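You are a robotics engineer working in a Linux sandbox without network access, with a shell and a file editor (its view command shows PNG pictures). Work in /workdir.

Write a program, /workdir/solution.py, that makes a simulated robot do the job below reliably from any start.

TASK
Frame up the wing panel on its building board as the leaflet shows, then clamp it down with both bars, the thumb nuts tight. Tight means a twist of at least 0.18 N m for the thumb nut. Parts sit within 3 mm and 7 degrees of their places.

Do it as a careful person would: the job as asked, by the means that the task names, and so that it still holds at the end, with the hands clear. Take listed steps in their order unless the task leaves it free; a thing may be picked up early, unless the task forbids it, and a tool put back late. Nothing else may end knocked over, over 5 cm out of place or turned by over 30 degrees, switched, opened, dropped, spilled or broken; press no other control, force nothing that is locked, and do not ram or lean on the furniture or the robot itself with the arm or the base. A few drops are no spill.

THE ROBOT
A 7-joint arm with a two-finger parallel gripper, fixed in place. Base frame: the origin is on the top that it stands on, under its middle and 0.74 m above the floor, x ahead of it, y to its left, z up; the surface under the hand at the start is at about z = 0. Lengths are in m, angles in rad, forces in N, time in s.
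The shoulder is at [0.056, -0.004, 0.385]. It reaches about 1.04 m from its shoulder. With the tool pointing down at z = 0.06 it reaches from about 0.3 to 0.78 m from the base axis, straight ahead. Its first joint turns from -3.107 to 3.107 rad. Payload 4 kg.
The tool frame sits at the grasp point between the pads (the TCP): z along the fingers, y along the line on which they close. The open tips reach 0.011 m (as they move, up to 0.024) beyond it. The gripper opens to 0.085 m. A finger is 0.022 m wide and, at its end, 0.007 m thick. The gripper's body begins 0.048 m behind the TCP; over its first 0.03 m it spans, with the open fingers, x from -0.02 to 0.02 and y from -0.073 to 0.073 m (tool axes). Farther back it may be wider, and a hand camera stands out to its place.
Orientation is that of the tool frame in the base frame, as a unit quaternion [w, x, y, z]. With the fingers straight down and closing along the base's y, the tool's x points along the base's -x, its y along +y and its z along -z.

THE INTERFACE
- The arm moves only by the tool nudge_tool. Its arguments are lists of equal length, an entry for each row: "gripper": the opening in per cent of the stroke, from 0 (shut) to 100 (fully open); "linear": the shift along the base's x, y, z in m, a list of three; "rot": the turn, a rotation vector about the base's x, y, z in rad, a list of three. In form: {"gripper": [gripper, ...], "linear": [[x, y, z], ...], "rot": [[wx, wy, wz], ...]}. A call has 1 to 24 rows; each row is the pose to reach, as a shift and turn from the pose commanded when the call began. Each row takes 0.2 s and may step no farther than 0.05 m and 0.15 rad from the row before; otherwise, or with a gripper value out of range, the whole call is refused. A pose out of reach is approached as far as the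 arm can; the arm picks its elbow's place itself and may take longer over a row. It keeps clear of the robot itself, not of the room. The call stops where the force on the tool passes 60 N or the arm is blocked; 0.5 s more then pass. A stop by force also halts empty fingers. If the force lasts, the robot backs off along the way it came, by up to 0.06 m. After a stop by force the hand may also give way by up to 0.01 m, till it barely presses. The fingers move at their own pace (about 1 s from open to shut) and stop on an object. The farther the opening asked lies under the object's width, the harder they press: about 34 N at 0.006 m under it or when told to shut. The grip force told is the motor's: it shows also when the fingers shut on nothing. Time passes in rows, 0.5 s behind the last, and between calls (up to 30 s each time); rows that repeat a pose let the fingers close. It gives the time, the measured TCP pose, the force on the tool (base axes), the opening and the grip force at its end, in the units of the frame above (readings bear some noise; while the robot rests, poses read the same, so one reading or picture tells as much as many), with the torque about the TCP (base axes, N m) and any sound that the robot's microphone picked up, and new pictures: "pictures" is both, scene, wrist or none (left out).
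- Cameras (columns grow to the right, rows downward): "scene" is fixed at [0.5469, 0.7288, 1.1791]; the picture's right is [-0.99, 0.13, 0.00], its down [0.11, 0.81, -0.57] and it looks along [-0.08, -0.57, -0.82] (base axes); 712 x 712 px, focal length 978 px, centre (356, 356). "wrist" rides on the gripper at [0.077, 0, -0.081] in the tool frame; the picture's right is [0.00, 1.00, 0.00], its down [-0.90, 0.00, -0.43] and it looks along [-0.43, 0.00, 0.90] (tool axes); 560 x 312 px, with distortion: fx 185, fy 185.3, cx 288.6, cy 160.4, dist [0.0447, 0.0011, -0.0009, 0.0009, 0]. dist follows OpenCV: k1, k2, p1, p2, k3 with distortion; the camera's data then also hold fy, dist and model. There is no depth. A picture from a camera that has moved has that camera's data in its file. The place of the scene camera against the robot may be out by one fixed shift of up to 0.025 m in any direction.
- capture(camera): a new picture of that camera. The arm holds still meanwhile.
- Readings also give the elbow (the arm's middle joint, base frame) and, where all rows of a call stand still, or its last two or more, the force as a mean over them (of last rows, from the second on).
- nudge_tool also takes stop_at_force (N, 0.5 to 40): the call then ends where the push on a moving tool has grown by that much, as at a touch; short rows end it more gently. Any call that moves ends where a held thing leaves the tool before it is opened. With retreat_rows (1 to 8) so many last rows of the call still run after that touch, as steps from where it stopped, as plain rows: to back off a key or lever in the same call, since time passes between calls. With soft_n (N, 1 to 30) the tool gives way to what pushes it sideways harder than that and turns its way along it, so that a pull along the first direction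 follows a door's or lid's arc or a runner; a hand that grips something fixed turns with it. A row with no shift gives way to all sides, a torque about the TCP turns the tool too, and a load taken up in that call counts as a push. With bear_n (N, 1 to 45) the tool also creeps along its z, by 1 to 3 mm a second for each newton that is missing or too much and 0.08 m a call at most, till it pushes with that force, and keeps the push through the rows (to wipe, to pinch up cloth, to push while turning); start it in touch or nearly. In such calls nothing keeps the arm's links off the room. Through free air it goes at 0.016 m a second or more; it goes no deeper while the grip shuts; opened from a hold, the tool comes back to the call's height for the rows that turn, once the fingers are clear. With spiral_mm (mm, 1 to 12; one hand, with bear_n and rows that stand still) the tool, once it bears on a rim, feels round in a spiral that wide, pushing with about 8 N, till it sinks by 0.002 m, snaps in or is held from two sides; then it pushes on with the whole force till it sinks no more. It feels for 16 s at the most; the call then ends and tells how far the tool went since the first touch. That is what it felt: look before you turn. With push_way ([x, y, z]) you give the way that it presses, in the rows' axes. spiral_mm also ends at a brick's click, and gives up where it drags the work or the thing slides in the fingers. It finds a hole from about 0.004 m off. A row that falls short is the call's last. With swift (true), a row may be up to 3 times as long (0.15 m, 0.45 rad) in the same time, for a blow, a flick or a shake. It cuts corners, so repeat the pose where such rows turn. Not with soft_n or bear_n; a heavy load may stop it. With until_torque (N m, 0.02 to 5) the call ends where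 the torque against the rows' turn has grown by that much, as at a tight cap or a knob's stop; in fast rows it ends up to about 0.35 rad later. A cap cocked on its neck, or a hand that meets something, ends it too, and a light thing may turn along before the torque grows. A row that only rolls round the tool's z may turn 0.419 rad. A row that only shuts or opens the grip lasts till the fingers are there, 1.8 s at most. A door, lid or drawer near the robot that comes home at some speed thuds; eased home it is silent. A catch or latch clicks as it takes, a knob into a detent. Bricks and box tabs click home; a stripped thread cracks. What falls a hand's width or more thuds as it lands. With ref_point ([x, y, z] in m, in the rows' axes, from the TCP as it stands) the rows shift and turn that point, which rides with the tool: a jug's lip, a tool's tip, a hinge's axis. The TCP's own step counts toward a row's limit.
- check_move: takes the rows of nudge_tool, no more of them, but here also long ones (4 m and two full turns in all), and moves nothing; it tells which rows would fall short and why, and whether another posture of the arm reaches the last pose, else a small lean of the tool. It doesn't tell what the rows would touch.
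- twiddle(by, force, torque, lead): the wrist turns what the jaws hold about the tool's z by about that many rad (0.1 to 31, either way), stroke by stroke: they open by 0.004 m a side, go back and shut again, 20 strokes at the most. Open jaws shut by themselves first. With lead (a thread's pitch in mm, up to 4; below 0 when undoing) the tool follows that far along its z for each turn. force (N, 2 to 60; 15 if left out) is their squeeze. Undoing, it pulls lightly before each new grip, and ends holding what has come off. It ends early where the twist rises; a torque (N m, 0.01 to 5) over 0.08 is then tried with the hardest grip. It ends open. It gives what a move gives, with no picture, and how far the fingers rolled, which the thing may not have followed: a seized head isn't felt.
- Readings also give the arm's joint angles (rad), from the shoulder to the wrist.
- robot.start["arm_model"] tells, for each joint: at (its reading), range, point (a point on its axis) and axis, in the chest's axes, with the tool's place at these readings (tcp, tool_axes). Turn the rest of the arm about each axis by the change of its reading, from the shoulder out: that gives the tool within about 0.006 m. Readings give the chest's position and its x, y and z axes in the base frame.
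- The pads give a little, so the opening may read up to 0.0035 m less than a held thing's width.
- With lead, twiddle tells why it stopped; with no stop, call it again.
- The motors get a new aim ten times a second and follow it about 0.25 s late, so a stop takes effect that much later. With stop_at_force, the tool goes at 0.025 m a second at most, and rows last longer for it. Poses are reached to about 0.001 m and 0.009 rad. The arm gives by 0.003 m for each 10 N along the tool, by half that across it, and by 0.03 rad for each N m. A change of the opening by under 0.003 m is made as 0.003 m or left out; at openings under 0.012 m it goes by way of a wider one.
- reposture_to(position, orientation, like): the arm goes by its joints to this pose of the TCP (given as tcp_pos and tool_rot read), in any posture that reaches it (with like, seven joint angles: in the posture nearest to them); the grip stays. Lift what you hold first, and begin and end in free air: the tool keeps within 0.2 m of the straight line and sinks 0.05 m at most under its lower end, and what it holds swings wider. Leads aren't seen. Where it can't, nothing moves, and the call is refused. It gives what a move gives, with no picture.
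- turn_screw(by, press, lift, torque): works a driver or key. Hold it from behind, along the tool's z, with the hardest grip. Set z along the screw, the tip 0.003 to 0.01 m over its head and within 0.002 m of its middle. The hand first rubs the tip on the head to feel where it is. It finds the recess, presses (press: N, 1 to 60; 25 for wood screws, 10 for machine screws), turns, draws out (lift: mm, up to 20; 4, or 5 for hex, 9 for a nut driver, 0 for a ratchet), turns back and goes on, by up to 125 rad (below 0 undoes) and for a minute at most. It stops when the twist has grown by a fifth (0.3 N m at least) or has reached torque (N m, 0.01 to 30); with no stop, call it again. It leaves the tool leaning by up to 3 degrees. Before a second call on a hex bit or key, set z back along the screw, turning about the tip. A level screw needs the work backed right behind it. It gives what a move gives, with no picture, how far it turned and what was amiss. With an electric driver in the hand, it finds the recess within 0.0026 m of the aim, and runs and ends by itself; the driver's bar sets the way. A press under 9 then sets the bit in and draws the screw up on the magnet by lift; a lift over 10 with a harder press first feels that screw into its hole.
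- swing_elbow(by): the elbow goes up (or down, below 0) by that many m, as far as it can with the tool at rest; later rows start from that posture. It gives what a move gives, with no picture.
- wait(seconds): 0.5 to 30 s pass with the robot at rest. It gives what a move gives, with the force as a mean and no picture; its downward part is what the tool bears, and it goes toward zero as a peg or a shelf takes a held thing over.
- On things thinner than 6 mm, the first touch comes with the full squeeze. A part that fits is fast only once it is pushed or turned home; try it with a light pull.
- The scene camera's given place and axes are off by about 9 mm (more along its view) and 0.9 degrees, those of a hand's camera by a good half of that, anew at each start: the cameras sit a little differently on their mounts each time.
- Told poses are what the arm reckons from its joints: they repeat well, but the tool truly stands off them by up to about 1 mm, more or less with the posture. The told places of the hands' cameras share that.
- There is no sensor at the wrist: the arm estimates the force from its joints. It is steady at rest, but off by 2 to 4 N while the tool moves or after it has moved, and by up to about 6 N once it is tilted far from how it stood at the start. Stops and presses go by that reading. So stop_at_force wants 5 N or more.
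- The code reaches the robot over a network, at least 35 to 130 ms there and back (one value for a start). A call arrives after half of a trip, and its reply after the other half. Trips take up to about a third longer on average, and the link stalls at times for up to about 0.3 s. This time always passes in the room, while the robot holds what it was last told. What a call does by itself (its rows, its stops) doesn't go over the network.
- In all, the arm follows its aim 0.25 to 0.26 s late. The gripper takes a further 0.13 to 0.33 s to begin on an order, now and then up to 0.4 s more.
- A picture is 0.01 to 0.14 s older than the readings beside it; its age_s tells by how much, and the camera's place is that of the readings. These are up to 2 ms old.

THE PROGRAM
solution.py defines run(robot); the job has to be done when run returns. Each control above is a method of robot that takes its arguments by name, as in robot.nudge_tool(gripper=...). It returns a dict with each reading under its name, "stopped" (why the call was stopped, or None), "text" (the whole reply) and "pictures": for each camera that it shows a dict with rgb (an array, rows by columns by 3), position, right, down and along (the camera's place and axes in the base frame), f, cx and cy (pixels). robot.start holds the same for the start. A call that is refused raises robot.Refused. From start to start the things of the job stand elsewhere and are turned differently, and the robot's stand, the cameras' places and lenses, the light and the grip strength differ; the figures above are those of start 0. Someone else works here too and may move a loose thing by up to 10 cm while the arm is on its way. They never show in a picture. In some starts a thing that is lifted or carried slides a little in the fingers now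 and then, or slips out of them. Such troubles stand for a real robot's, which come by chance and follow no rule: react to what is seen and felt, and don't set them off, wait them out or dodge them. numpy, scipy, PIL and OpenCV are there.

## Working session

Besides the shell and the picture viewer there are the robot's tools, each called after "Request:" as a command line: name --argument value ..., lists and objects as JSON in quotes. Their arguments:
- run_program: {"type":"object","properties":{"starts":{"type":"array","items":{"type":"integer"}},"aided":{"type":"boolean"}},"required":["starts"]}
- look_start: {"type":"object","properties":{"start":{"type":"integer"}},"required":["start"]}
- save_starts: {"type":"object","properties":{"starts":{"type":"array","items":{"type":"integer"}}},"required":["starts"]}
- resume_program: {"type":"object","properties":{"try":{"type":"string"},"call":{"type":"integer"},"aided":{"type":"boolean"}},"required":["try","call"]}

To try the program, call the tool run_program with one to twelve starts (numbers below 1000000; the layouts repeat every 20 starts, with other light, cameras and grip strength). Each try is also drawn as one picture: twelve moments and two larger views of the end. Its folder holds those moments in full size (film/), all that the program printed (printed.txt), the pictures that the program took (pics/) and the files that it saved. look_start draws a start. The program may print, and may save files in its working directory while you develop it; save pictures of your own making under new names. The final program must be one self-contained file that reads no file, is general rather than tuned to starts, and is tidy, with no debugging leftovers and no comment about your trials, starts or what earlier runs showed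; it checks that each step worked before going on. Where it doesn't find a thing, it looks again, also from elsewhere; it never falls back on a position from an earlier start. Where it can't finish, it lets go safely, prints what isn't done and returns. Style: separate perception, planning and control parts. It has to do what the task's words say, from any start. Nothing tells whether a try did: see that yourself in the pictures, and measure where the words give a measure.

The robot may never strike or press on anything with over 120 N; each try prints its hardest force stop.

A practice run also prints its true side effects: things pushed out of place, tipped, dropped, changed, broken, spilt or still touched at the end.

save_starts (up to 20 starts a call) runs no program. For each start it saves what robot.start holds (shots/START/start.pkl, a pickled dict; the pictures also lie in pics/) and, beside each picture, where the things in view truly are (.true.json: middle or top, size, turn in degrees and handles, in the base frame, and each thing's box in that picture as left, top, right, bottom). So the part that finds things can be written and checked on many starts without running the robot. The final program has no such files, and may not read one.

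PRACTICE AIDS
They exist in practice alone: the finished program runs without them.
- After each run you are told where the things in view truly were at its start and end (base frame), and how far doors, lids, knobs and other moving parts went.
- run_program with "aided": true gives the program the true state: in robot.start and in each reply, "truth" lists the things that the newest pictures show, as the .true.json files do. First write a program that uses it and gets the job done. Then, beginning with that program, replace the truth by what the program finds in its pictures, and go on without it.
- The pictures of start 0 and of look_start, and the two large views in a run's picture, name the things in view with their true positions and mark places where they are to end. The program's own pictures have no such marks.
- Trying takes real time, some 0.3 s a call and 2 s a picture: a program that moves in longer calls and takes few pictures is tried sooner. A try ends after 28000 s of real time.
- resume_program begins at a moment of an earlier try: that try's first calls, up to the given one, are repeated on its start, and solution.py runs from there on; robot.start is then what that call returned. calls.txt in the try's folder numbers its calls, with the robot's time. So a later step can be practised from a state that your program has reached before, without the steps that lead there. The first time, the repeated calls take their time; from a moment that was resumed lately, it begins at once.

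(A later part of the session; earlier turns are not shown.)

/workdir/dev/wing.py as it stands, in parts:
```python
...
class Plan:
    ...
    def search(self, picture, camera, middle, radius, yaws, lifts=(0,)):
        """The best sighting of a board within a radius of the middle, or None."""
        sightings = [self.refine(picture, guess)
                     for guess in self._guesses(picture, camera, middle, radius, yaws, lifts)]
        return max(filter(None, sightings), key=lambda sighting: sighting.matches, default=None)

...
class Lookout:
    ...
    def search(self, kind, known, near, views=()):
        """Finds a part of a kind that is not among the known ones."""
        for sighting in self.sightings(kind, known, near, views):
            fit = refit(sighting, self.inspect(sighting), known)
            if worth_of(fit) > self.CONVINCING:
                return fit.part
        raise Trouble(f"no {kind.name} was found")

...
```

```bash
cd /workdir/runs; for s in 3 6 17; do echo == $s; grep -v "settled\|^  File\|^    \+[a-z~^]\|fit pick\|CLEAR\|held\|shut 2.7" 028_start$s/log.txt | sed 's/true-est/T-E/; s/call [0-9]*//; s/the commanded.*//' | cut -c1-125; done
```

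```text
== 3
found 20 leaflet [278.0 216.0] board [0.1 -0.1 0.4 -0.0 -0.0 -0.1]
0 rear spar  t 106.9
   grasp [-3.9 194.5 18.1] [0.0 -0.0 19.6 -179.9 -0.0 0.0 10.0 0.0]
   touch [-0.5 0.2 0.4] [-0.2 -0.1 -1.0]  
   shut 2.8
   fit locate #40 0.95 212 [-295.8 -171.8 2.5 -90.0 0.1 -0.1] stance 1 T-E [-0.4 -0.1 -0.5] yaw 0.1 tilt 90.0
   grasp [-295.8 -171.8 2.5] [-5.8 -21.7 -0.0 179.9 -0.0 -0.0 22.0 0.0]
   touch [0.4 0.1 -0.0] [-0.9 -0.2 0.1]  
   shut 10.8
   DROPPED the part slipped out of the fingers 
   WAY topple
   shut 0.0
   fit locate #46 0.06 11 [-549.5 2.0 320.2 0.0 -0.0 75.8] stance 0 T-E [-47.7 -60.9 -258.2] yaw 1.2 tilt 94.0
   ! nudge_tool stopped in row 7: the arm was blocked (hand on something outside); 
   DROPPED the arm was stopped: stopped in row 7: the arm was blocked (hand on something outside); 
 GAVEUP Trouble('no rear spar was found')
1 root rib  t 394.6
   grasp [-325.2 30.8 17.8] [-0.0 4.0 22.6 89.9 0.0 0.0 14.0 0.0]
   touch [0.9 0.1 0.1] [-0.4 0.2 -0.6]  
   shut 2.8
   fit locate #106 0.95 210 [-259.8 -137.7 0.8 67.8 -70.2 67.8] stance 1 T-E [-0.4 -0.2 1.2] yaw -24.0 tilt 90.0
   grasp [-259.8 -137.7 0.8] [22.2 -23.6 0.0 178.0 -0.0 -0.0 30.0 20.0]
   touch [0.2 0.5 0.4] [-0.8 -0.1 -0.5]  
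   shut 18.9
   touch [0.8 0.0 7.3] [0.3 -0.1 0.4] stop 
   WAY prop
   fit locate #110 0.95 184 [-190.1 -116.9 8.5 -123.2 9.3 -123.2] stance 1 T-E [-0.1 -0.0 0.5] yaw 0.2 tilt 90.0
   grasp [-190.1 -116.9 8.5] [0.0 -15.5 20.2 92.0 2.9 20.9 22.8 363.0]
   touch [0.7 -0.3 -0.5] [-0.1 -0.3 0.3]  
   shut 6.9
   DROPPED the fingers did not shut on the part 
   WAY stand_up
   fit locate #114 0.94 155 [-192.0 -115.9 8.4 -122.5 8.6 -122.4] stance 1 T-E [-0.2 0.0 0.6] yaw -0.8 tilt 90.0
   grasp [-192.0 -115.9 8.4] [0.0 -15.5 20.2 93.2 2.9 21.0 22.8 363.0]
   touch [0.7 -0.1 -0.3] [0.4 -0.5 0.6]  
   shut 6.9
   DROPPED the fingers did not shut on the part 
   WAY stand_up
   fit locate #118 0.95 164 [-193.6 -114.0 8.8 -121.8 7.3 -121.9] stance 1 T-E [0.4 0.1 0.2] yaw -0.7 tilt 90.0
   grasp [-193.6 -114.0 8.8] [0.0 -14.7 19.7 94.0 5.1 21.0 25.8 387.0]
   touch [0.1 -1.1 0.7] [0.7 -0.3 -0.7]  
   shut 3.2
   touch [-0.6 -0.1 3.1] [-0.2 -1.4 5.9]  
   shut 2.8
   WAY stand_up
   fit locate #122 0.94 209 [-261.8 -135.5 9.0 -0.0 0.0 -90.0] stance 0 T-E [-0.4 0.6 1.0] yaw 0.0 tilt 0.0
   END True
   grasp [-261.8 -135.5 9.0] [0.0 4.0 22.6 180.0 0.0 0.0 14.0 0.0]
   touch [0.5 -0.2 -0.5] [0.0 0.7 0.6]  
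   shut 2.8
   touch [-0.4 -0.3 0.0] [-0.7 0.0 2.5]  
   fit locate #126 0.81 120 [-325.2 31.1 17.8 -0.0 0.0 0.4] stance 0 T-E [-0.0 -0.0 0.2] yaw -0.4 tilt 0.0
   HOME [0.0 0.3 -0.0 -0.0 -0.0 0.5]
2 wing rib  t 559.5
   grasp [-352.7 30.1 17.2] [-0.0 4.0 21.1 89.8 0.0 -0.0 14.0 0.0]
   touch [0.3 0.5 -0.7] [-0.1 0.4 0.8]  
   shut 2.8
   fit locate #130 0.97 213 [-262.3 -141.7 2.1 68.1 -70.1 68.1] stance 1 T-E [0.1 0.8 -0.1] yaw 83.7 tilt 90.0
   grasp [-262.3 -141.7 2.1] [21.5 -23.6 0.0 178.4 -0.0 -0.0 30.0 20.0]
   touch [0.8 -0.1 -0.4] [0.1 0.1 -0.4]  
   shut 18.9
   touch [0.2 -0.5 8.7] [0.0 0.4 0.1] stop 
   WAY prop
   fit locate #134 0.93 185 [-190.3 -125.8 7.8 -124.3 8.4 -124.4] stance 1 T-E [0.1 -0.1 0.2] yaw 1.1 tilt 90.0
   grasp [-190.3 -125.8 7.8] [0.0 -21.5 20.2 91.1 1.6 20.9 22.8 369.0]
   touch [-0.2 0.5 0.3] [0.5 -0.9 -0.4]  
   shut 18.9
   DROPPED the fingers did not shut on the part 
   WAY stand_up
   fit locate #138 0.94 164 [-191.0 -125.3 7.9 -125.4 10.3 -125.3] stance 1 T-E [-0.2 -0.6 0.1] yaw 1.0 tilt 90.0
   grasp [-191.0 -125.3 7.9] [0.0 -21.5 20.2 89.1 2.1 21.1 22.8 369.0]
   touch [0.1 0.0 0.3] [0.5 -0.5 -0.2]  
   shut 19.1
   DROPPED the fingers did not shut on the part 
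   WAY stand_up
   fit locate #142 0.95 167 [-191.1 -125.8 8.3 -126.0 12.0 -126.2] stance 1 T-E [-0.1 -1.1 -0.3] yaw 3.1 tilt 91.0
   grasp [-191.1 -125.8 8.3] [0.0 -8.0 19.7 86.5 7.6 17.7 26.0 396.0]
   DROPPED the part is not where it was 
   WAY stand_up
   fit locate #146 0.08 15 [-186.4 -128.3 8.1 -126.1 12.7 -126.6] stance 1 T-E [-70.8 -21.6 -6.1] yaw -68.5 tilt 90.0
   fit locate #152 0.97 143 [-257.3 -150.4 2.0 126.0 -2.9 126.0] stance 1 T-E [0.1 0.5 0.0] yaw -38.7 tilt 90.0
   SEARCH [-257.3 -150.4 2.0 126.0 -2.9 126.0]
   grasp [-257.3 -150.4 2.0] [21.5 -28.6 -0.0 87.4 -0.0 0.0 30.0 1.0]
   touch [-0.5 0.5 -0.3] [0.2 -0.9 -0.8]  
   shut 18.9
   touch [0.7 -0.4 8.6] [-0.5 0.1 1.4] stop 
   WAY prop
   fit locate #156 0.90 184 [-190.8 -117.6 8.8 -124.9 12.5 -124.9] stance 1 T-E [0.6 -0.3 0.2] yaw 1.9 tilt 91.0
   grasp [-190.8 -117.6 8.8] [0.0 -16.2 20.5 89.1 1.1 21.0 22.8 363.0]
   touch [0.2 0.4 0.1] [-0.4 -1.4 -0.8]  
   shut 18.9
   DROPPED the fingers did not shut on the part 
   WAY stand_up
   fit locate #160 0.94 161 [-191.1 -117.4 9.2 -125.0 12.5 -125.5] stance 1 T-E [-0.1 0.5 -0.2] yaw 3.7 tilt 91.0
   grasp [-191.1 -117.4 9.2] [0.1 1.0 19.7 87.2 8.4 17.5 22.8 363.0]
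   touch [1.4 -0.4 1.7] [0.2 -2.7 4.9]  
   DROPPED the fingers met something on the way 
   WAY stand_up
   fit locate #164 0.90 169 [-191.0 -117.6 8.6 -125.0 12.6 -125.6] stance 1 T-E [-0.2 0.7 0.4] yaw 4.1 tilt 91.0
   END False
== 6
found 20 leaflet [286.0 220.0] board [-0.1 -0.2 0.4 -0.0 0.0 0.0]
0 root rib  t 105.8
   grasp [-271.1 30.5 17.5] [-0.0 4.0 22.6 90.0 0.0 -0.0 14.0 0.0]
   touch [-0.2 0.4 -0.5] [-2.0 -0.7 0.7]  
   shut 3.0
   fit locate #32 0.95 212 [-120.9 -176.1 1.1 73.8 -66.3 73.8] stance 1 T-E [-0.0 0.6 0.9] yaw 81.8 tilt 90.0
   grasp [-120.9 -176.1 1.1] [22.0 -23.6 0.0 -173.9 -0.0 0.0 30.0 20.0]
   touch [-0.5 -0.4 0.3] [-2.8 0.2 0.5]  
   shut 18.9
   touch [-0.1 -1.1 7.8] [-1.3 3.0 1.5] stop 
   WAY prop
   fit locate #36 0.94 192 [-71.2 -125.6 7.7 -124.4 11.3 -124.4] stance 1 T-E [-0.2 -0.4 0.3] yaw 1.2 tilt 90.0
   grasp [-71.2 -125.6 7.7] [0.0 -20.0 19.3 88.9 8.4 20.9 22.8 369.0]
   touch [1.1 -0.6 0.8] [-2.9 0.0 3.8]  
   shut 7.0
   DROPPED the fingers did not shut on the part 
   WAY stand_up
   fit locate #40 0.94 167 [-74.3 -125.5 7.6 -123.4 10.9 -124.0] stance 1 T-E [-0.7 0.2 0.4] yaw 2.5 tilt 90.0
   grasp [-74.3 -125.5 7.6] [0.0 -20.0 19.3 89.9 8.6 20.7 22.8 369.0]
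   touch [0.2 0.3 1.0] [-1.6 0.7 0.9] stop 
   shut 3.3
   touch [0.1 0.1 4.0] [-1.8 2.4 -0.5] stop 
   shut 3.0
   WAY stand_up
   fit locate #44 0.95 212 [-119.8 -170.0 9.4 -0.0 0.0 -90.3] stance 0 T-E [-1.0 0.2 0.6] yaw 0.3 tilt 0.0
   END True
   grasp [-119.8 -170.0 9.4] [0.0 4.0 22.6 179.7 -0.0 0.0 14.0 0.0]
   touch [0.2 -0.3 0.1] [-1.9 -0.3 1.1]  
   shut 3.3
   touch [0.2 0.1 1.0] [-2.8 -0.1 2.9]  
   fit locate #48 0.89 132 [-271.0 30.5 17.1 -0.0 0.0 -0.0] stance 0 T-E [-0.5 -0.2 0.9] yaw 0.0 tilt 0.0
   HOME [0.1 0.0 -0.4 -0.0 0.0 -0.0]
1 root rib  t 267.9
   grasp [-325.0 30.5 17.6] [-0.0 4.0 22.6 90.0 0.0 -0.0 14.0 0.0]
   touch [-0.5 -0.5 -0.7] [-1.8 1.6 1.8]  
   shut 3.0
   fit locate #52 0.96 213 [-83.5 -143.6 0.9 71.9 -67.6 71.9] stance 1 T-E [0.1 -0.1 1.1] yaw -11.0 tilt 90.0
   grasp [-83.5 -143.6 0.9] [22.1 -23.6 0.0 -176.5 -0.0 -0.0 30.0 20.0]
   touch [-0.0 -0.3 0.1] [-0.8 0.8 3.5]  
   shut 18.9
   touch [0.2 -0.3 7.5] [-2.3 1.4 1.8] stop 
   WAY prop
   fit locate #56 0.94 189 [-70.0 -116.6 8.3 -123.3 10.0 -123.4] stance 1 T-E [0.0 0.5 0.7] yaw 0.9 tilt 90.0
   grasp [-70.0 -116.6 8.3] [0.0 -14.0 19.3 90.6 8.3 20.9 22.8 363.0]
   touch [0.2 0.4 0.9] [-0.6 -0.7 3.8]  
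   shut 3.0
   touch [-0.7 0.1 2.2] [-2.7 3.7 3.2] stop 
   shut 3.0
   WAY stand_up
   fit locate #60 0.94 209 [-120.4 -169.7 9.4 -0.0 0.0 -89.9] stance 0 T-E [-0.5 -0.1 0.6] yaw -0.1 tilt 0.0
   END True
   grasp [-120.4 -169.7 9.4] [0.0 4.0 22.6 -179.9 -0.0 0.0 14.0 0.0]
   touch [-0.1 -0.0 0.5] [-0.9 1.2 0.5]  
   shut 3.0
   touch [-0.7 0.3 1.0] [-1.4 1.2 1.4]  
   fit locate #64 0.89 131 [-325.3 30.8 17.4 -0.0 0.0 -0.1] stance 0 T-E [0.1 -0.5 0.6] yaw 0.1 tilt 0.0
   HOME [-0.4 0.2 -0.2 -0.0 0.0 -0.1]
2 wing rib  t 394.2
   grasp [325.0 30.3 17.7] [-0.0 4.8 21.5 89.9 -2.5 0.0 14.0 0.0]
   touch [-0.2 1.2 -0.0] [-0.6 0.0 -0.6]  
   shut 3.0
   ! reposture_to None 
   fit locate #68 0.97 215 [-120.6 -160.2 2.4 -69.4 69.2 69.4] stance 3 T-E [-0.3 0.3 -0.4] yaw 53.2 tilt 90.0
   grasp [-120.6 -160.2 2.4] [-21.5 -23.6 -0.0 -179.8 -0.0 0.0 30.0 20.0]
   touch [-0.3 0.1 -0.7] [-3.2 0.6 -1.2]  
   shut 18.9
   touch [0.4 -0.3 8.8] [-2.2 1.0 1.9] stop 
   WAY prop
   fit locate #72 0.93 186 [-67.7 -123.6 8.0 -125.2 -12.2 125.8] stance 3 T-E [-0.1 -0.3 -0.0] yaw -4.1 tilt 91.0
   grasp [-67.7 -123.6 8.0] [0.0 -20.0 19.3 92.8 8.2 -20.5 22.8 369.0]
   touch [0.7 -0.4 0.0] [1.2 2.3 0.7]  
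   shut 7.0
   DROPPED the fingers did not shut on the part 
   WAY stand_up
   fit locate #76 0.95 167 [-65.9 -122.4 8.4 -124.9 -11.0 125.6] stance 3 T-E [0.2 -0.8 -0.4] yaw -4.1 tilt 90.0
   grasp [-65.9 -122.4 8.4] [0.0 -26.0 18.9 91.8 7.8 -23.6 22.6 360.0]
   touch [-0.7 0.3 0.4] [-0.7 1.3 2.3]  
   shut 3.0
   touch [-0.4 0.1 3.3] [-2.9 -0.5 8.3]  
   shut 3.0
   WAY stand_up
   fit locate #80 0.94 208 [-118.9 -170.1 9.8 -0.0 -0.0 -90.0] stance 0 T-E [-0.6 0.3 0.2] yaw 0.0 tilt 0.0
   END True
 GAVEUP NoGrasp('the wing rib cannot be taken from where it lies')
== 17
found 20 leaflet [286.0 194.0] board [0.2 -0.7 0.4 -0.0 0.0 -0.0]
0 main spar  t 94.7
   grasp [-3.9 173.1 19.8] [-0.0 0.0 18.1 0.0 0.0 0.0 10.0 0.0]
   touch [-0.2 -0.0 -0.3] [-0.1 0.8 1.5]  
   fit locate #34 0.96 225 [55.3 -138.1 1.1 -90.0 -0.1 0.1] stance 1 T-E [-0.1 0.1 0.9] yaw -0.2 tilt 90.0
   grasp [55.3 -138.1 1.1] [-8.4 -22.0 0.0 0.2 -0.0 0.0 27.0 0.0]
   touch [-0.1 -0.3 0.2] [0.8 -0.3 3.4]  
   shut 15.9
   DROPPED the part slipped out of the fingers 
   WAY topple
   shut 0.0
   fit locate #40 0.07 14 [120.5 -70.7 233.1 -0.0 -0.0 -73.6] stance 0 T-E [10.4 12.6 -216.1] yaw 2.6 tilt 100.0
 GAVEUP Trouble('no main spar was found')
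1 wing rib  t 349.2
   grasp [-352.6 30.1 16.9] [-0.0 4.0 21.1 89.7 0.0 0.0 14.0 0.0]
   touch [0.2 -0.1 -0.1] [-0.8 -0.6 1.3]  
   fit locate #100 0.90 177 [54.4 -137.0 9.5 -0.0 -0.0 93.2] stance 0 T-E [0.1 -0.3 0.5] yaw -0.2 tilt 0.0
   END True
 GAVEUP NoGrasp('the wing rib cannot be taken from where it lies')
2 wing rib  t 387.1
   grasp [351.8 30.4 18.0] [-0.0 -1.3 23.3 90.9 17.5 -5.8 14.0 30.0]
   touch [0.4 0.3 -0.1] [1.0 -2.4 2.1]  
   fit locate #104 0.46 93 [196.3 -179.2 9.4 0.0 0.0 98.4] stance 0 T-E [1.0 -4.8 -2.4] yaw 57.6 tilt 94.0
 GAVEUP Trouble('no wing rib was found')
```

```bash
cd /workdir/runs; for s in 3 17; do echo == $s; awk '/^[0-9]+ [a-z]/{on=($1==0)} on' 028_start$s/log.txt | grep -v "settled\|^  File\|^    \+[a-z~^]\|fit pick" | sed 's/true-est/T-E/; s/the commanded.*//' | cut -c1-150; done;  sed -n 85,100p 028_start3/calls.txt | cut -c1-200; for s in 1 7 2 4; do echo == $s; grep "TUMBLE\|locate\|DROPP\|GAVE\|WAY\|END" 028_start$s/log.txt | sed 's/true-est/T-E/; s/call [0-9]*//; s/fit locate//' | cut -c1-120; done
```

```text
== 3
0 rear spar call 65 t 106.9
   CLEARING [-295.0 -170.0 0.0] 4
   grasp [-3.9 194.5 18.1] [0.0 -0.0 19.6 -179.9 -0.0 0.0 10.0 0.0]
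   touch [-0.5 0.2 0.4] [-0.2 -0.1 -1.0]  call 82
   shut 2.8
   fit locate #40 0.95 212 [-295.8 -171.8 2.5 -90.0 0.1 -0.1] stance 1 T-E [-0.4 -0.1 -0.5] yaw 0.1 tilt 90.0
   CLEARING [-295.0 -170.0 0.0] 4
   CLEARING [-295.0 -170.0 0.0] 4
   grasp [-295.8 -171.8 2.5] [-5.8 -21.7 -0.0 179.9 -0.0 -0.0 22.0 0.0]
   touch [0.4 0.1 -0.0] [-0.9 -0.2 0.1]  call 102
   shut 10.8
   ! nudge_tool stopped in row 18: the held thing left the tool; 
   DROPPED the part slipped out of the fingers call 108
   WAY topple
   shut 0.0
   fit locate #46 0.06 11 [-549.5 2.0 320.2 0.0 -0.0 75.8] stance 0 T-E [-47.7 -60.9 -258.2] yaw 1.2 tilt 94.0
   ! nudge_tool stopped in row 7: the arm was blocked (hand on something outside); 
   DROPPED the arm was stopped: stopped in row 7: the arm was blocked (hand on something outside); 
 GAVEUP Trouble('no rear spar was found')
== 17
0 main spar call 60 t 94.7
   CLEARING [55.0 -135.0 0.0] 4
   grasp [-3.9 173.1 19.8] [-0.0 0.0 18.1 0.0 0.0 0.0 10.0 0.0]
   touch [-0.2 -0.0 -0.3] [-0.1 0.8 1.5]  call 65
   shut 2.7
   fit locate #34 0.96 225 [55.3 -138.1 1.1 -90.0 -0.1 0.1] stance 1 T-E [-0.1 0.1 0.9] yaw -0.2 tilt 90.0
   CLEARING [55.0 -135.0 0.0] 4
   CLEARING [55.0 -135.0 0.0] 4
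   grasp [55.3 -138.1 1.1] [-8.4 -22.0 0.0 0.2 -0.0 0.0 27.0 0.0]
   touch [-0.1 -0.3 0.2] [0.8 -0.3 3.4]  call 84
   shut 15.9
   ! nudge_tool stopped in row 3: the held thing left the tool; 
   DROPPED the part slipped out of the fingers call 89
   WAY topple
   shut 0.0
   fit locate #40 0.07 14 [120.5 -70.7 233.1 -0.0 -0.0 -73.6] stance 0 T-E [10.4 12.6 -216.1] yaw 2.6 tilt 100.0
 GAVEUP Trouble('no main spar was found')
85 153.9 s nudge_tool
86 155.5 s nudge_tool
87 156.8 s nudge_tool
88 156.9 s capture
89 159.2 s swing_elbow
90 162.2 s nudge_tool
91 162.3 s capture
92 164.5 s nudge_tool
93 164.6 s capture
94 167.6 s nudge_tool
95 167.6 s capture
96 169.8 s nudge_tool
97 169.9 s capture
98 176.2 s nudge_tool
99 176.3 s capture
100 177.3 s nudge_tool
== 1
    #34 0.98 191 [-224.4 -146.2 5.8 0.0 -0.0 0.4] stance 0 T-E [-0.4 -0.3 -0.8] yaw -0.4 tilt 0.0
    #40 0.99 187 [-225.4 -131.9 4.2 105.6 0.1 0.1] stance 3 T-E [-0.8 -0.4 -1.2] yaw -0.1 tilt 90.0
   TUMBLE 50 18
   DROPPED the fingers did not shut on the part 
   WAY tumble
    #46 1.00 215 [-226.0 -128.8 3.9 90.0 0.1 0.1] stance 3 T-E [-0.9 -0.1 -0.9] yaw -0.1 tilt 90.0
   TUMBLE -50 18
   WAY tumble
    #52 0.98 187 [-225.0 -141.2 3.3 105.6 0.0 0.0] stance 3 T-E [-1.2 0.4 -0.3] yaw -0.0 tilt 107.0
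   TUMBLE 35 18
   WAY tumble
    #58 0.98 188 [-225.3 -132.6 3.1 105.6 -0.2 -0.2] stance 3 T-E [-0.9 0.2 -0.1] yaw 0.3 tilt 107.0
   TUMBLE -35 18
   WAY tumble
    #64 1.00 185 [-225.4 -141.0 5.2 -90.0 -0.1 0.1] stance 1 T-E [-0.1 -0.5 -2.2] yaw -0.1 tilt 90.0
   TUMBLE 50 28
   WAY tumble
    #70 0.99 188 [-224.6 -130.4 3.4 105.6 -0.3 -0.2] stance 3 T-E [-1.0 0.1 -0.4] yaw 0.3 tilt 107.0
   TUMBLE -50 28
   WAY tumble
    #76 0.98 187 [-224.3 -143.9 4.2 105.6 -0.2 -0.2] stance 3 T-E [-0.5 0.3 -1.2] yaw 0.3 tilt 90.0
   TUMBLE 35 28
   DROPPED the fingers did not shut on the part 
   WAY tumble
    #82 0.98 210 [-224.2 -143.2 3.1 105.6 0.0 0.0] stance 3 T-E [-1.3 0.2 -0.1] yaw -0.1 tilt 107.0
   TUMBLE -35 28
   WAY tumble
    #88 0.99 184 [-224.9 -142.1 4.2 105.6 0.1 0.0] stance 3 T-E [-1.4 -0.2 -1.2] yaw -0.1 tilt 90.0
   TUMBLE 65 28
   DROPPED the fingers did not shut on the part 
   WAY tumble
    #94 0.99 214 [-225.4 -134.9 3.5 90.0 -0.7 -0.7] stance 3 T-E [-0.2 0.4 -0.5] yaw -0.2 tilt 90.0
   TUMBLE -65 28
   WAY tumble
    #100 0.99 189 [-224.5 -147.1 4.2 105.6 0.2 0.1] stance 3 T-E [-1.1 -0.1 -1.2] yaw -0.2 tilt 90.0
   TUMBLE 50 40
   DROPPED the part slipped out of the fingers 
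   WAY tumble
    #106 0.97 195 [-224.8 -142.5 3.6 105.6 -0.8 -0.6] stance 3 T-E [-0.0 0.3 -0.6] yaw -0.2 tilt 107.0
   TUMBLE -50 40
   WAY tumble
    #112 0.99 189 [-224.1 -146.9 2.3 0.3 -127.1 -127.1] stance 3 T-E [-1.5 -0.3 0.7] yaw -0.3 tilt 107.0
   TUMBLE 35 40
   WAY tumble
    #118 1.00 183 [-225.1 -143.9 2.7 0.3 -127.1 -127.1] stance 3 T-E [-0.4 -0.5 0.3] yaw -0.3 tilt 107.0
   TUMBLE -35 40
   WAY tumble
    #124 1.00 291 [-224.6 -138.3 2.8 90.0 1.1 1.1] stance 3 T-E [-0.2 0.3 0.2] yaw -0.4 tilt 107.0
   END False
== 7
    #40 0.26 50 [-261.0 -140.8 10.9 90.0 -0.4 0.5] stance 3 T-E [0.8 -15.1 -7.9] yaw -0.0 tilt 90.0
    #76 0.96 193 [-260.3 -156.2 3.6 105.6 -0.3 -0.2] stance 3 T-E [0.1 0.3 -0.6] yaw 0.3 tilt 90.0
   TUMBLE 65 28
   WAY tumble
    #82 0.91 181 [-260.2 -130.5 3.4 105.6 0.2 0.1] stance 3 T-E [0.0 0.6 -0.4] yaw -0.2 tilt 107.0
   TUMBLE -65 28
   WAY tumble
    #88 0.85 167 [-260.8 -145.6 3.0 90.0 -0.2 -0.2] stance 3 T-E [-0.4 0.7 0.0] yaw 0.3 tilt 107.0
   TUMBLE 50 40
   WAY tumble
    #94 0.88 169 [-260.5 -127.3 3.3 105.6 0.1 0.1] stance 3 T-E [0.3 1.4 -0.3] yaw -0.1 tilt 107.0
   TUMBLE -50 40
   WAY tumble
    #100 0.94 182 [-259.4 -147.5 2.3 0.1 127.2 127.2] stance 3 T-E [0.2 -0.4 0.7] yaw 0.1 tilt 107.0
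   TUMBLE 35 40
   WAY tumble
    #106 0.94 195 [-260.3 -143.8 3.3 105.6 0.0 0.0] stance 3 T-E [0.1 0.9 -0.3] yaw -0.0 tilt 107.0
   TUMBLE -35 40
   WAY tumble
    #112 1.00 202 [-260.2 -142.3 3.5 90.0 -0.1 -0.1] stance 3 T-E [-0.0 0.4 -0.5] yaw 0.2 tilt 90.0
   TUMBLE 65 40
   WAY tumble
    #118 1.00 197 [-259.5 -131.0 3.8 105.6 -0.4 -0.3] stance 3 T-E [0.3 0.1 -0.8] yaw 0.4 tilt 90.0
   TUMBLE -65 40
   DROPPED the part slipped out of the fingers 
   WAY tumble
    #124 0.00 0 [-258.9 -128.3 39.1 105.8 -0.5 -0.6] stance 3 T-E [-1.3 -3.6 -36.1] yaw -0.4 tilt 90.0
    #184 0.99 163 [-259.7 -132.2 3.6 90.0 -0.5 -0.5] stance 3 T-E [-0.5 0.3 -0.6] yaw -0.3 tilt 90.0
   TUMBLE 50 18
   WAY tumble
    #190 0.98 195 [-260.3 -131.2 3.0 90.0 -0.4 -0.4] stance 3 T-E [0.1 1.3 0.0] yaw -0.5 tilt 107.0
   TUMBLE -50 18
   WAY tumble
    #196 0.92 178 [-259.2 -138.2 3.2 105.6 -0.1 -0.1] stance 3 T-E [-0.0 0.3 -0.2] yaw 0.1 tilt 107.0
   TUMBLE 35 18
   WAY tumble
    #202 0.98 192 [-260.3 -133.1 3.1 90.0 -0.1 -0.1] stance 3 T-E [0.1 1.2 -0.1] yaw 0.2 tilt 107.0
   TUMBLE -35 18
   WAY tumble
    #208 0.72 145 [-260.0 -141.9 -0.6 153.9 -0.7 0.6] stance 2 T-E [-0.2 -1.0 3.6] yaw 0.4 tilt 107.0
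   TUMBLE 50 28
   WAY tumble
    #214 1.00 194 [-260.0 -132.7 3.9 105.6 0.1 0.1] stance 3 T-E [-0.2 0.8 -0.9] yaw -0.1 tilt 90.0
   TUMBLE -50 28
   DROPPED the fingers did not shut on the part 
   WAY tumble
    #220 0.92 185 [-259.8 -131.7 3.4 105.6 0.2 0.2] stance 3 T-E [-0.4 0.8 -0.4] yaw -0.2 tilt 107.0
   TUMBLE 35 28
   WAY tumble
    #226 0.98 189 [-259.9 -130.9 3.1 105.6 -0.1 -0.1] stance 3 T-E [-0.3 1.0 -0.1] yaw 0.1 tilt 107.0
   END False
== 2
    #34 0.75 137 [-84.3 -140.1 3.7 0.0 -0.0 0.7] stance 0 T-E [0.2 -0.1 0.3] yaw 0.3 tilt 0.0
    #40 1.00 189 [-120.3 -167.1 2.0 -90.0 -0.1 0.1] stance 1 T-E [0.2 0.8 1.0] yaw -0.1 tilt 90.0
   TUMBLE 50 18
   WAY tumble
    #46 0.99 190 [-119.6 -161.3 2.1 -90.0 -0.2 0.2] stance 1 T-E [0.1 -0.1 0.9] yaw -0.2 tilt 90.0
   TUMBLE -50 18
   WAY tumble
    #52 1.00 192 [-84.5 -143.2 2.0 -90.0 -0.1 0.1] stance 1 T-E [0.4 0.2 1.0] yaw -0.1 tilt 90.0
   TUMBLE 35 18
   WAY tumble
    #58 1.00 187 [-120.2 -165.8 2.0 -90.0 0.2 -0.2] stance 1 T-E [-0.7 0.2 1.0] yaw 0.3 tilt 90.0
   TUMBLE -35 18
   WAY tumble
    #64 1.00 188 [-119.7 -174.6 2.2 -90.0 -0.0 0.0] stance 1 T-E [0.3 0.5 0.8] yaw -0.1 tilt 90.0
   TUMBLE 50 28
   WAY tumble
    #70 0.00 0 [-120.0 -170.0 3.5 0.0 0.0 0.0] stance 0 T-E [1.2 16.4 0.5] yaw 0.0 tilt 0.0
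    #78 1.00 222 [-119.1 -154.1 3.4 -0.0 0.0 0.1] stance 0 T-E [0.4 0.5 0.6] yaw -0.1 tilt 0.0
    #84 1.00 189 [-121.4 -165.5 2.3 0.0 0.0 0.0] stance 0 T-E [-0.2 0.6 0.7] yaw -0.0 tilt 90.0
    #90 1.00 184 [-84.1 -141.4 2.1 -90.0 -0.3 0.3] stance 1 T-E [-0.0 -0.2 0.9] yaw -0.4 tilt 90.0
   TUMBLE -50 28
   WAY tumble
    #96 1.00 191 [-85.3 -139.6 1.9 -90.0 -0.3 0.3] stance 1 T-E [0.5 0.1 1.1] yaw -0.4 tilt 90.0
   TUMBLE 35 28
   WAY tumble
    #102 1.00 186 [-120.4 -161.8 2.0 -90.0 -0.0 0.0] stance 1 T-E [0.2 -0.2 1.0] yaw -0.0 tilt 90.0
   TUMBLE -35 28
   WAY tumble
    #108 0.99 186 [-120.7 -176.6 2.3 -90.0 -0.3 0.3] stance 1 T-E [0.5 0.4 0.7] yaw -0.4 tilt 90.0
   TUMBLE 65 28
   WAY tumble
    #114 0.99 190 [-120.1 -160.7 4.3 -0.0 0.0 0.4] stance 0 T-E [0.7 0.7 -0.3] yaw -0.4 tilt 0.0
    #120 0.99 188 [-121.4 -158.8 2.2 -90.0 -0.0 0.0] stance 1 T-E [0.5 0.2 0.8] yaw -0.0 tilt 90.0
   TUMBLE -65 28
   WAY tumble
    #126 1.00 229 [-81.8 -157.2 3.6 0.0 -0.0 172.0] stance 0 T-E [0.6 0.1 0.4] yaw 0.0 tilt 0.0
    #132 0.99 184 [-85.0 -142.7 3.8 0.0 -0.0 -179.9] stance 0 T-E [0.2 0.4 0.2] yaw -0.1 tilt 0.0
   END True
== 4
    #32 0.86 95 [436.6 186.6 6.9 -0.0 -0.0 89.1] stance 0 
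    #36 0.89 104 [-224.5 -179.9 6.6 0.0 -0.0 84.2] stance 0 
    #40 0.88 100 [440.5 184.6 6.8 0.0 -0.0 87.3] stance 0 
    #44 0.91 106 [-226.7 -181.0 6.6 0.0 -0.0 87.4] stance 0 
    #48 0.88 100 [439.2 184.6 6.7 -0.0 -0.0 85.2] stance 0 
    #52 0.86 101 [-226.2 -183.3 6.6 0.0 -0.0 87.8] stance 0 
   DROPPED the part is not where it was 
    #56 0.00 0 [-226.2 -183.3 12.8 67.7 -70.3 67.7] stance 1 
    #62 1.00 76 [-279.9 -149.6 8.8 -0.0 -0.0 -0.1] stance 0 
    #66 1.00 108 [442.7 190.1 9.6 -19.6 -7.8 -90.6] stance 0 
    #70 0.75 88 [-226.3 -161.8 6.6 -0.0 0.0 84.1] stance 0 
    #74 0.79 90 [438.2 185.5 6.8 -0.0 0.0 -87.4] stance 0 
    #78 0.82 97 [-222.7 -160.4 10.1 124.7 -129.8 -0.0] stance 2 
   TUMBLE 50 18
   WAY tumble
    #82 0.83 95 [439.5 188.7 6.8 -0.0 0.0 -88.3] stance 0 
    #86 0.76 88 [-227.7 -162.3 6.5 -0.0 0.0 84.5] stance 0 
    #90 0.87 103 [438.8 184.5 12.7 117.8 118.5 18.0] stance 2 
   TUMBLE -50 18
   WAY tumble
    #94 0.34 44 [439.9 187.1 12.7 66.9 -70.8 66.9] stance 1 
    #100 0.94 85 [434.3 190.9 12.2 114.8 -23.0 114.8] stance 1 
   WAY stand_up
    #104 0.87 99 [440.4 175.3 6.5 -127.0 -127.5 0.0] stance 2 
   END False
```

```bash
cd /workdir/runs; ls | sed 's/_start.*//' | uniq -c | tr '\n' ' '; echo; cat > /tmp/sl.py <<'E'
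import glob,re,os
for d in sorted(glob.glob('/workdir/runs/*_start*')):
    f=d+'/log.txt'
    if not os.path.exists(f): f=d+'/printed.txt'
    if not os.path.exists(f): continue
    if d.split('/')[-1][:3] in('024','025','026','027','028'): continue
    L=open(f).read().split('\n'); step=None; n=0; out=[]; sab=False; steps=0
    for l in L:
        m=re.match(r'(\d+) ([a-z]+ ?[a-z]*)',l)
        if m: step=m.group(1)+':'+m.group(2); sab=False; steps+=1; k=0
        if re.match(r'\s+grasp',l): n+=1; k+=1
        if 'SABOTAGE' in l: sab=True
        if 'left the tool' in l and '!' in l and not sab: out.append('%s(#%d,%d row%s)'%(step,n,k,re.search(r'row (\d+)',l).group(1)))
    if steps: print(d.split('/')[-1],steps,*out,end=' | ')
E
python /tmp/sl.py
```

```text
      1 002       1 003       1 004       1 005       1 006       1 007       1 008       1 009       6 010      12 011       2 012       8 013       2 014       4 015       4 016       1 017      10 018       8 019       1 020       1 021      12 022       6 023       8 024       4 025       4 026       6 027       9 028 
007_start6 1 | 008_start6 1 | 009_start6 1 | 014_start0 1 0:main spar(#6,6 row5) | 014_start9 2 1:rear spar(#2,1 row5) | 015_start0 3 2:trailing edge(#5,2 row2) | 015_start13 4 | 015_start2 4 3:root rib(#12,5 row4) | 015_start7 5 | 016_start0 3 2:trailing edge(#4,2 row2) | 016_start13 15 | 016_start2 3 2:trailing edge(#3,1 row2) 2:trailing edge(#4,2 row2) 2:trailing edge(#5,3 row2) 2:trailing edge(#6,4 row2) 2:trailing edge(#7,5 row2) | 016_start7 15 2:trailing edge(#4,2 row2) | 017_start13 5 | 018_start1 4 | 018_start10 1 0:main spar(#1,1 row7) | 018_start14 4 | 018_start17 4 | 018_start18 4 | 018_start2 4 | 018_start4 4 | 018_start9 4 | 019_start0 12 11:wing rib(#12,1 row10) | 019_start1 20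 | 019_start14 20 11:wing rib(#12,1 row5) | 019_start17 20 | 019_start18 20 | 019_start2 20 5:wing rib(#6,1 row5) | 019_start3 16 15:tip block(#21,5 row1) | 019_start9 20 | 020_start9 1 | 021_start9 1 | 022_start10 1 | 022_start11 20 4:root rib(#13,5 row4) 15:tip block(#27,1 row1) 15:tip block(#27,1 row2) | 022_start12 20 | 022_start13 3 | 022_start15 20 | 022_start16 20 15:tip block(#21,3 row1) | 022_start19 5 | 022_start4 20 | 022_start5 2 | 022_start6 3 | 022_start7 20 | 022_start8 2 | 023_start0 3 1:wing rib(#4,2 row12) | 023_start1 3 | 023_start10 3 0:wing rib(#2,2 row12) 1:wing rib(#4,2 row8) | 023_start11 3 1:wing rib(#3,1 row6) | 023_start2 3 1:wing rib(#4,2 row2) 1:wing rib(#4,2 row3) | 023_start3 3 0:wing rib(#2,2 row4) | 
```

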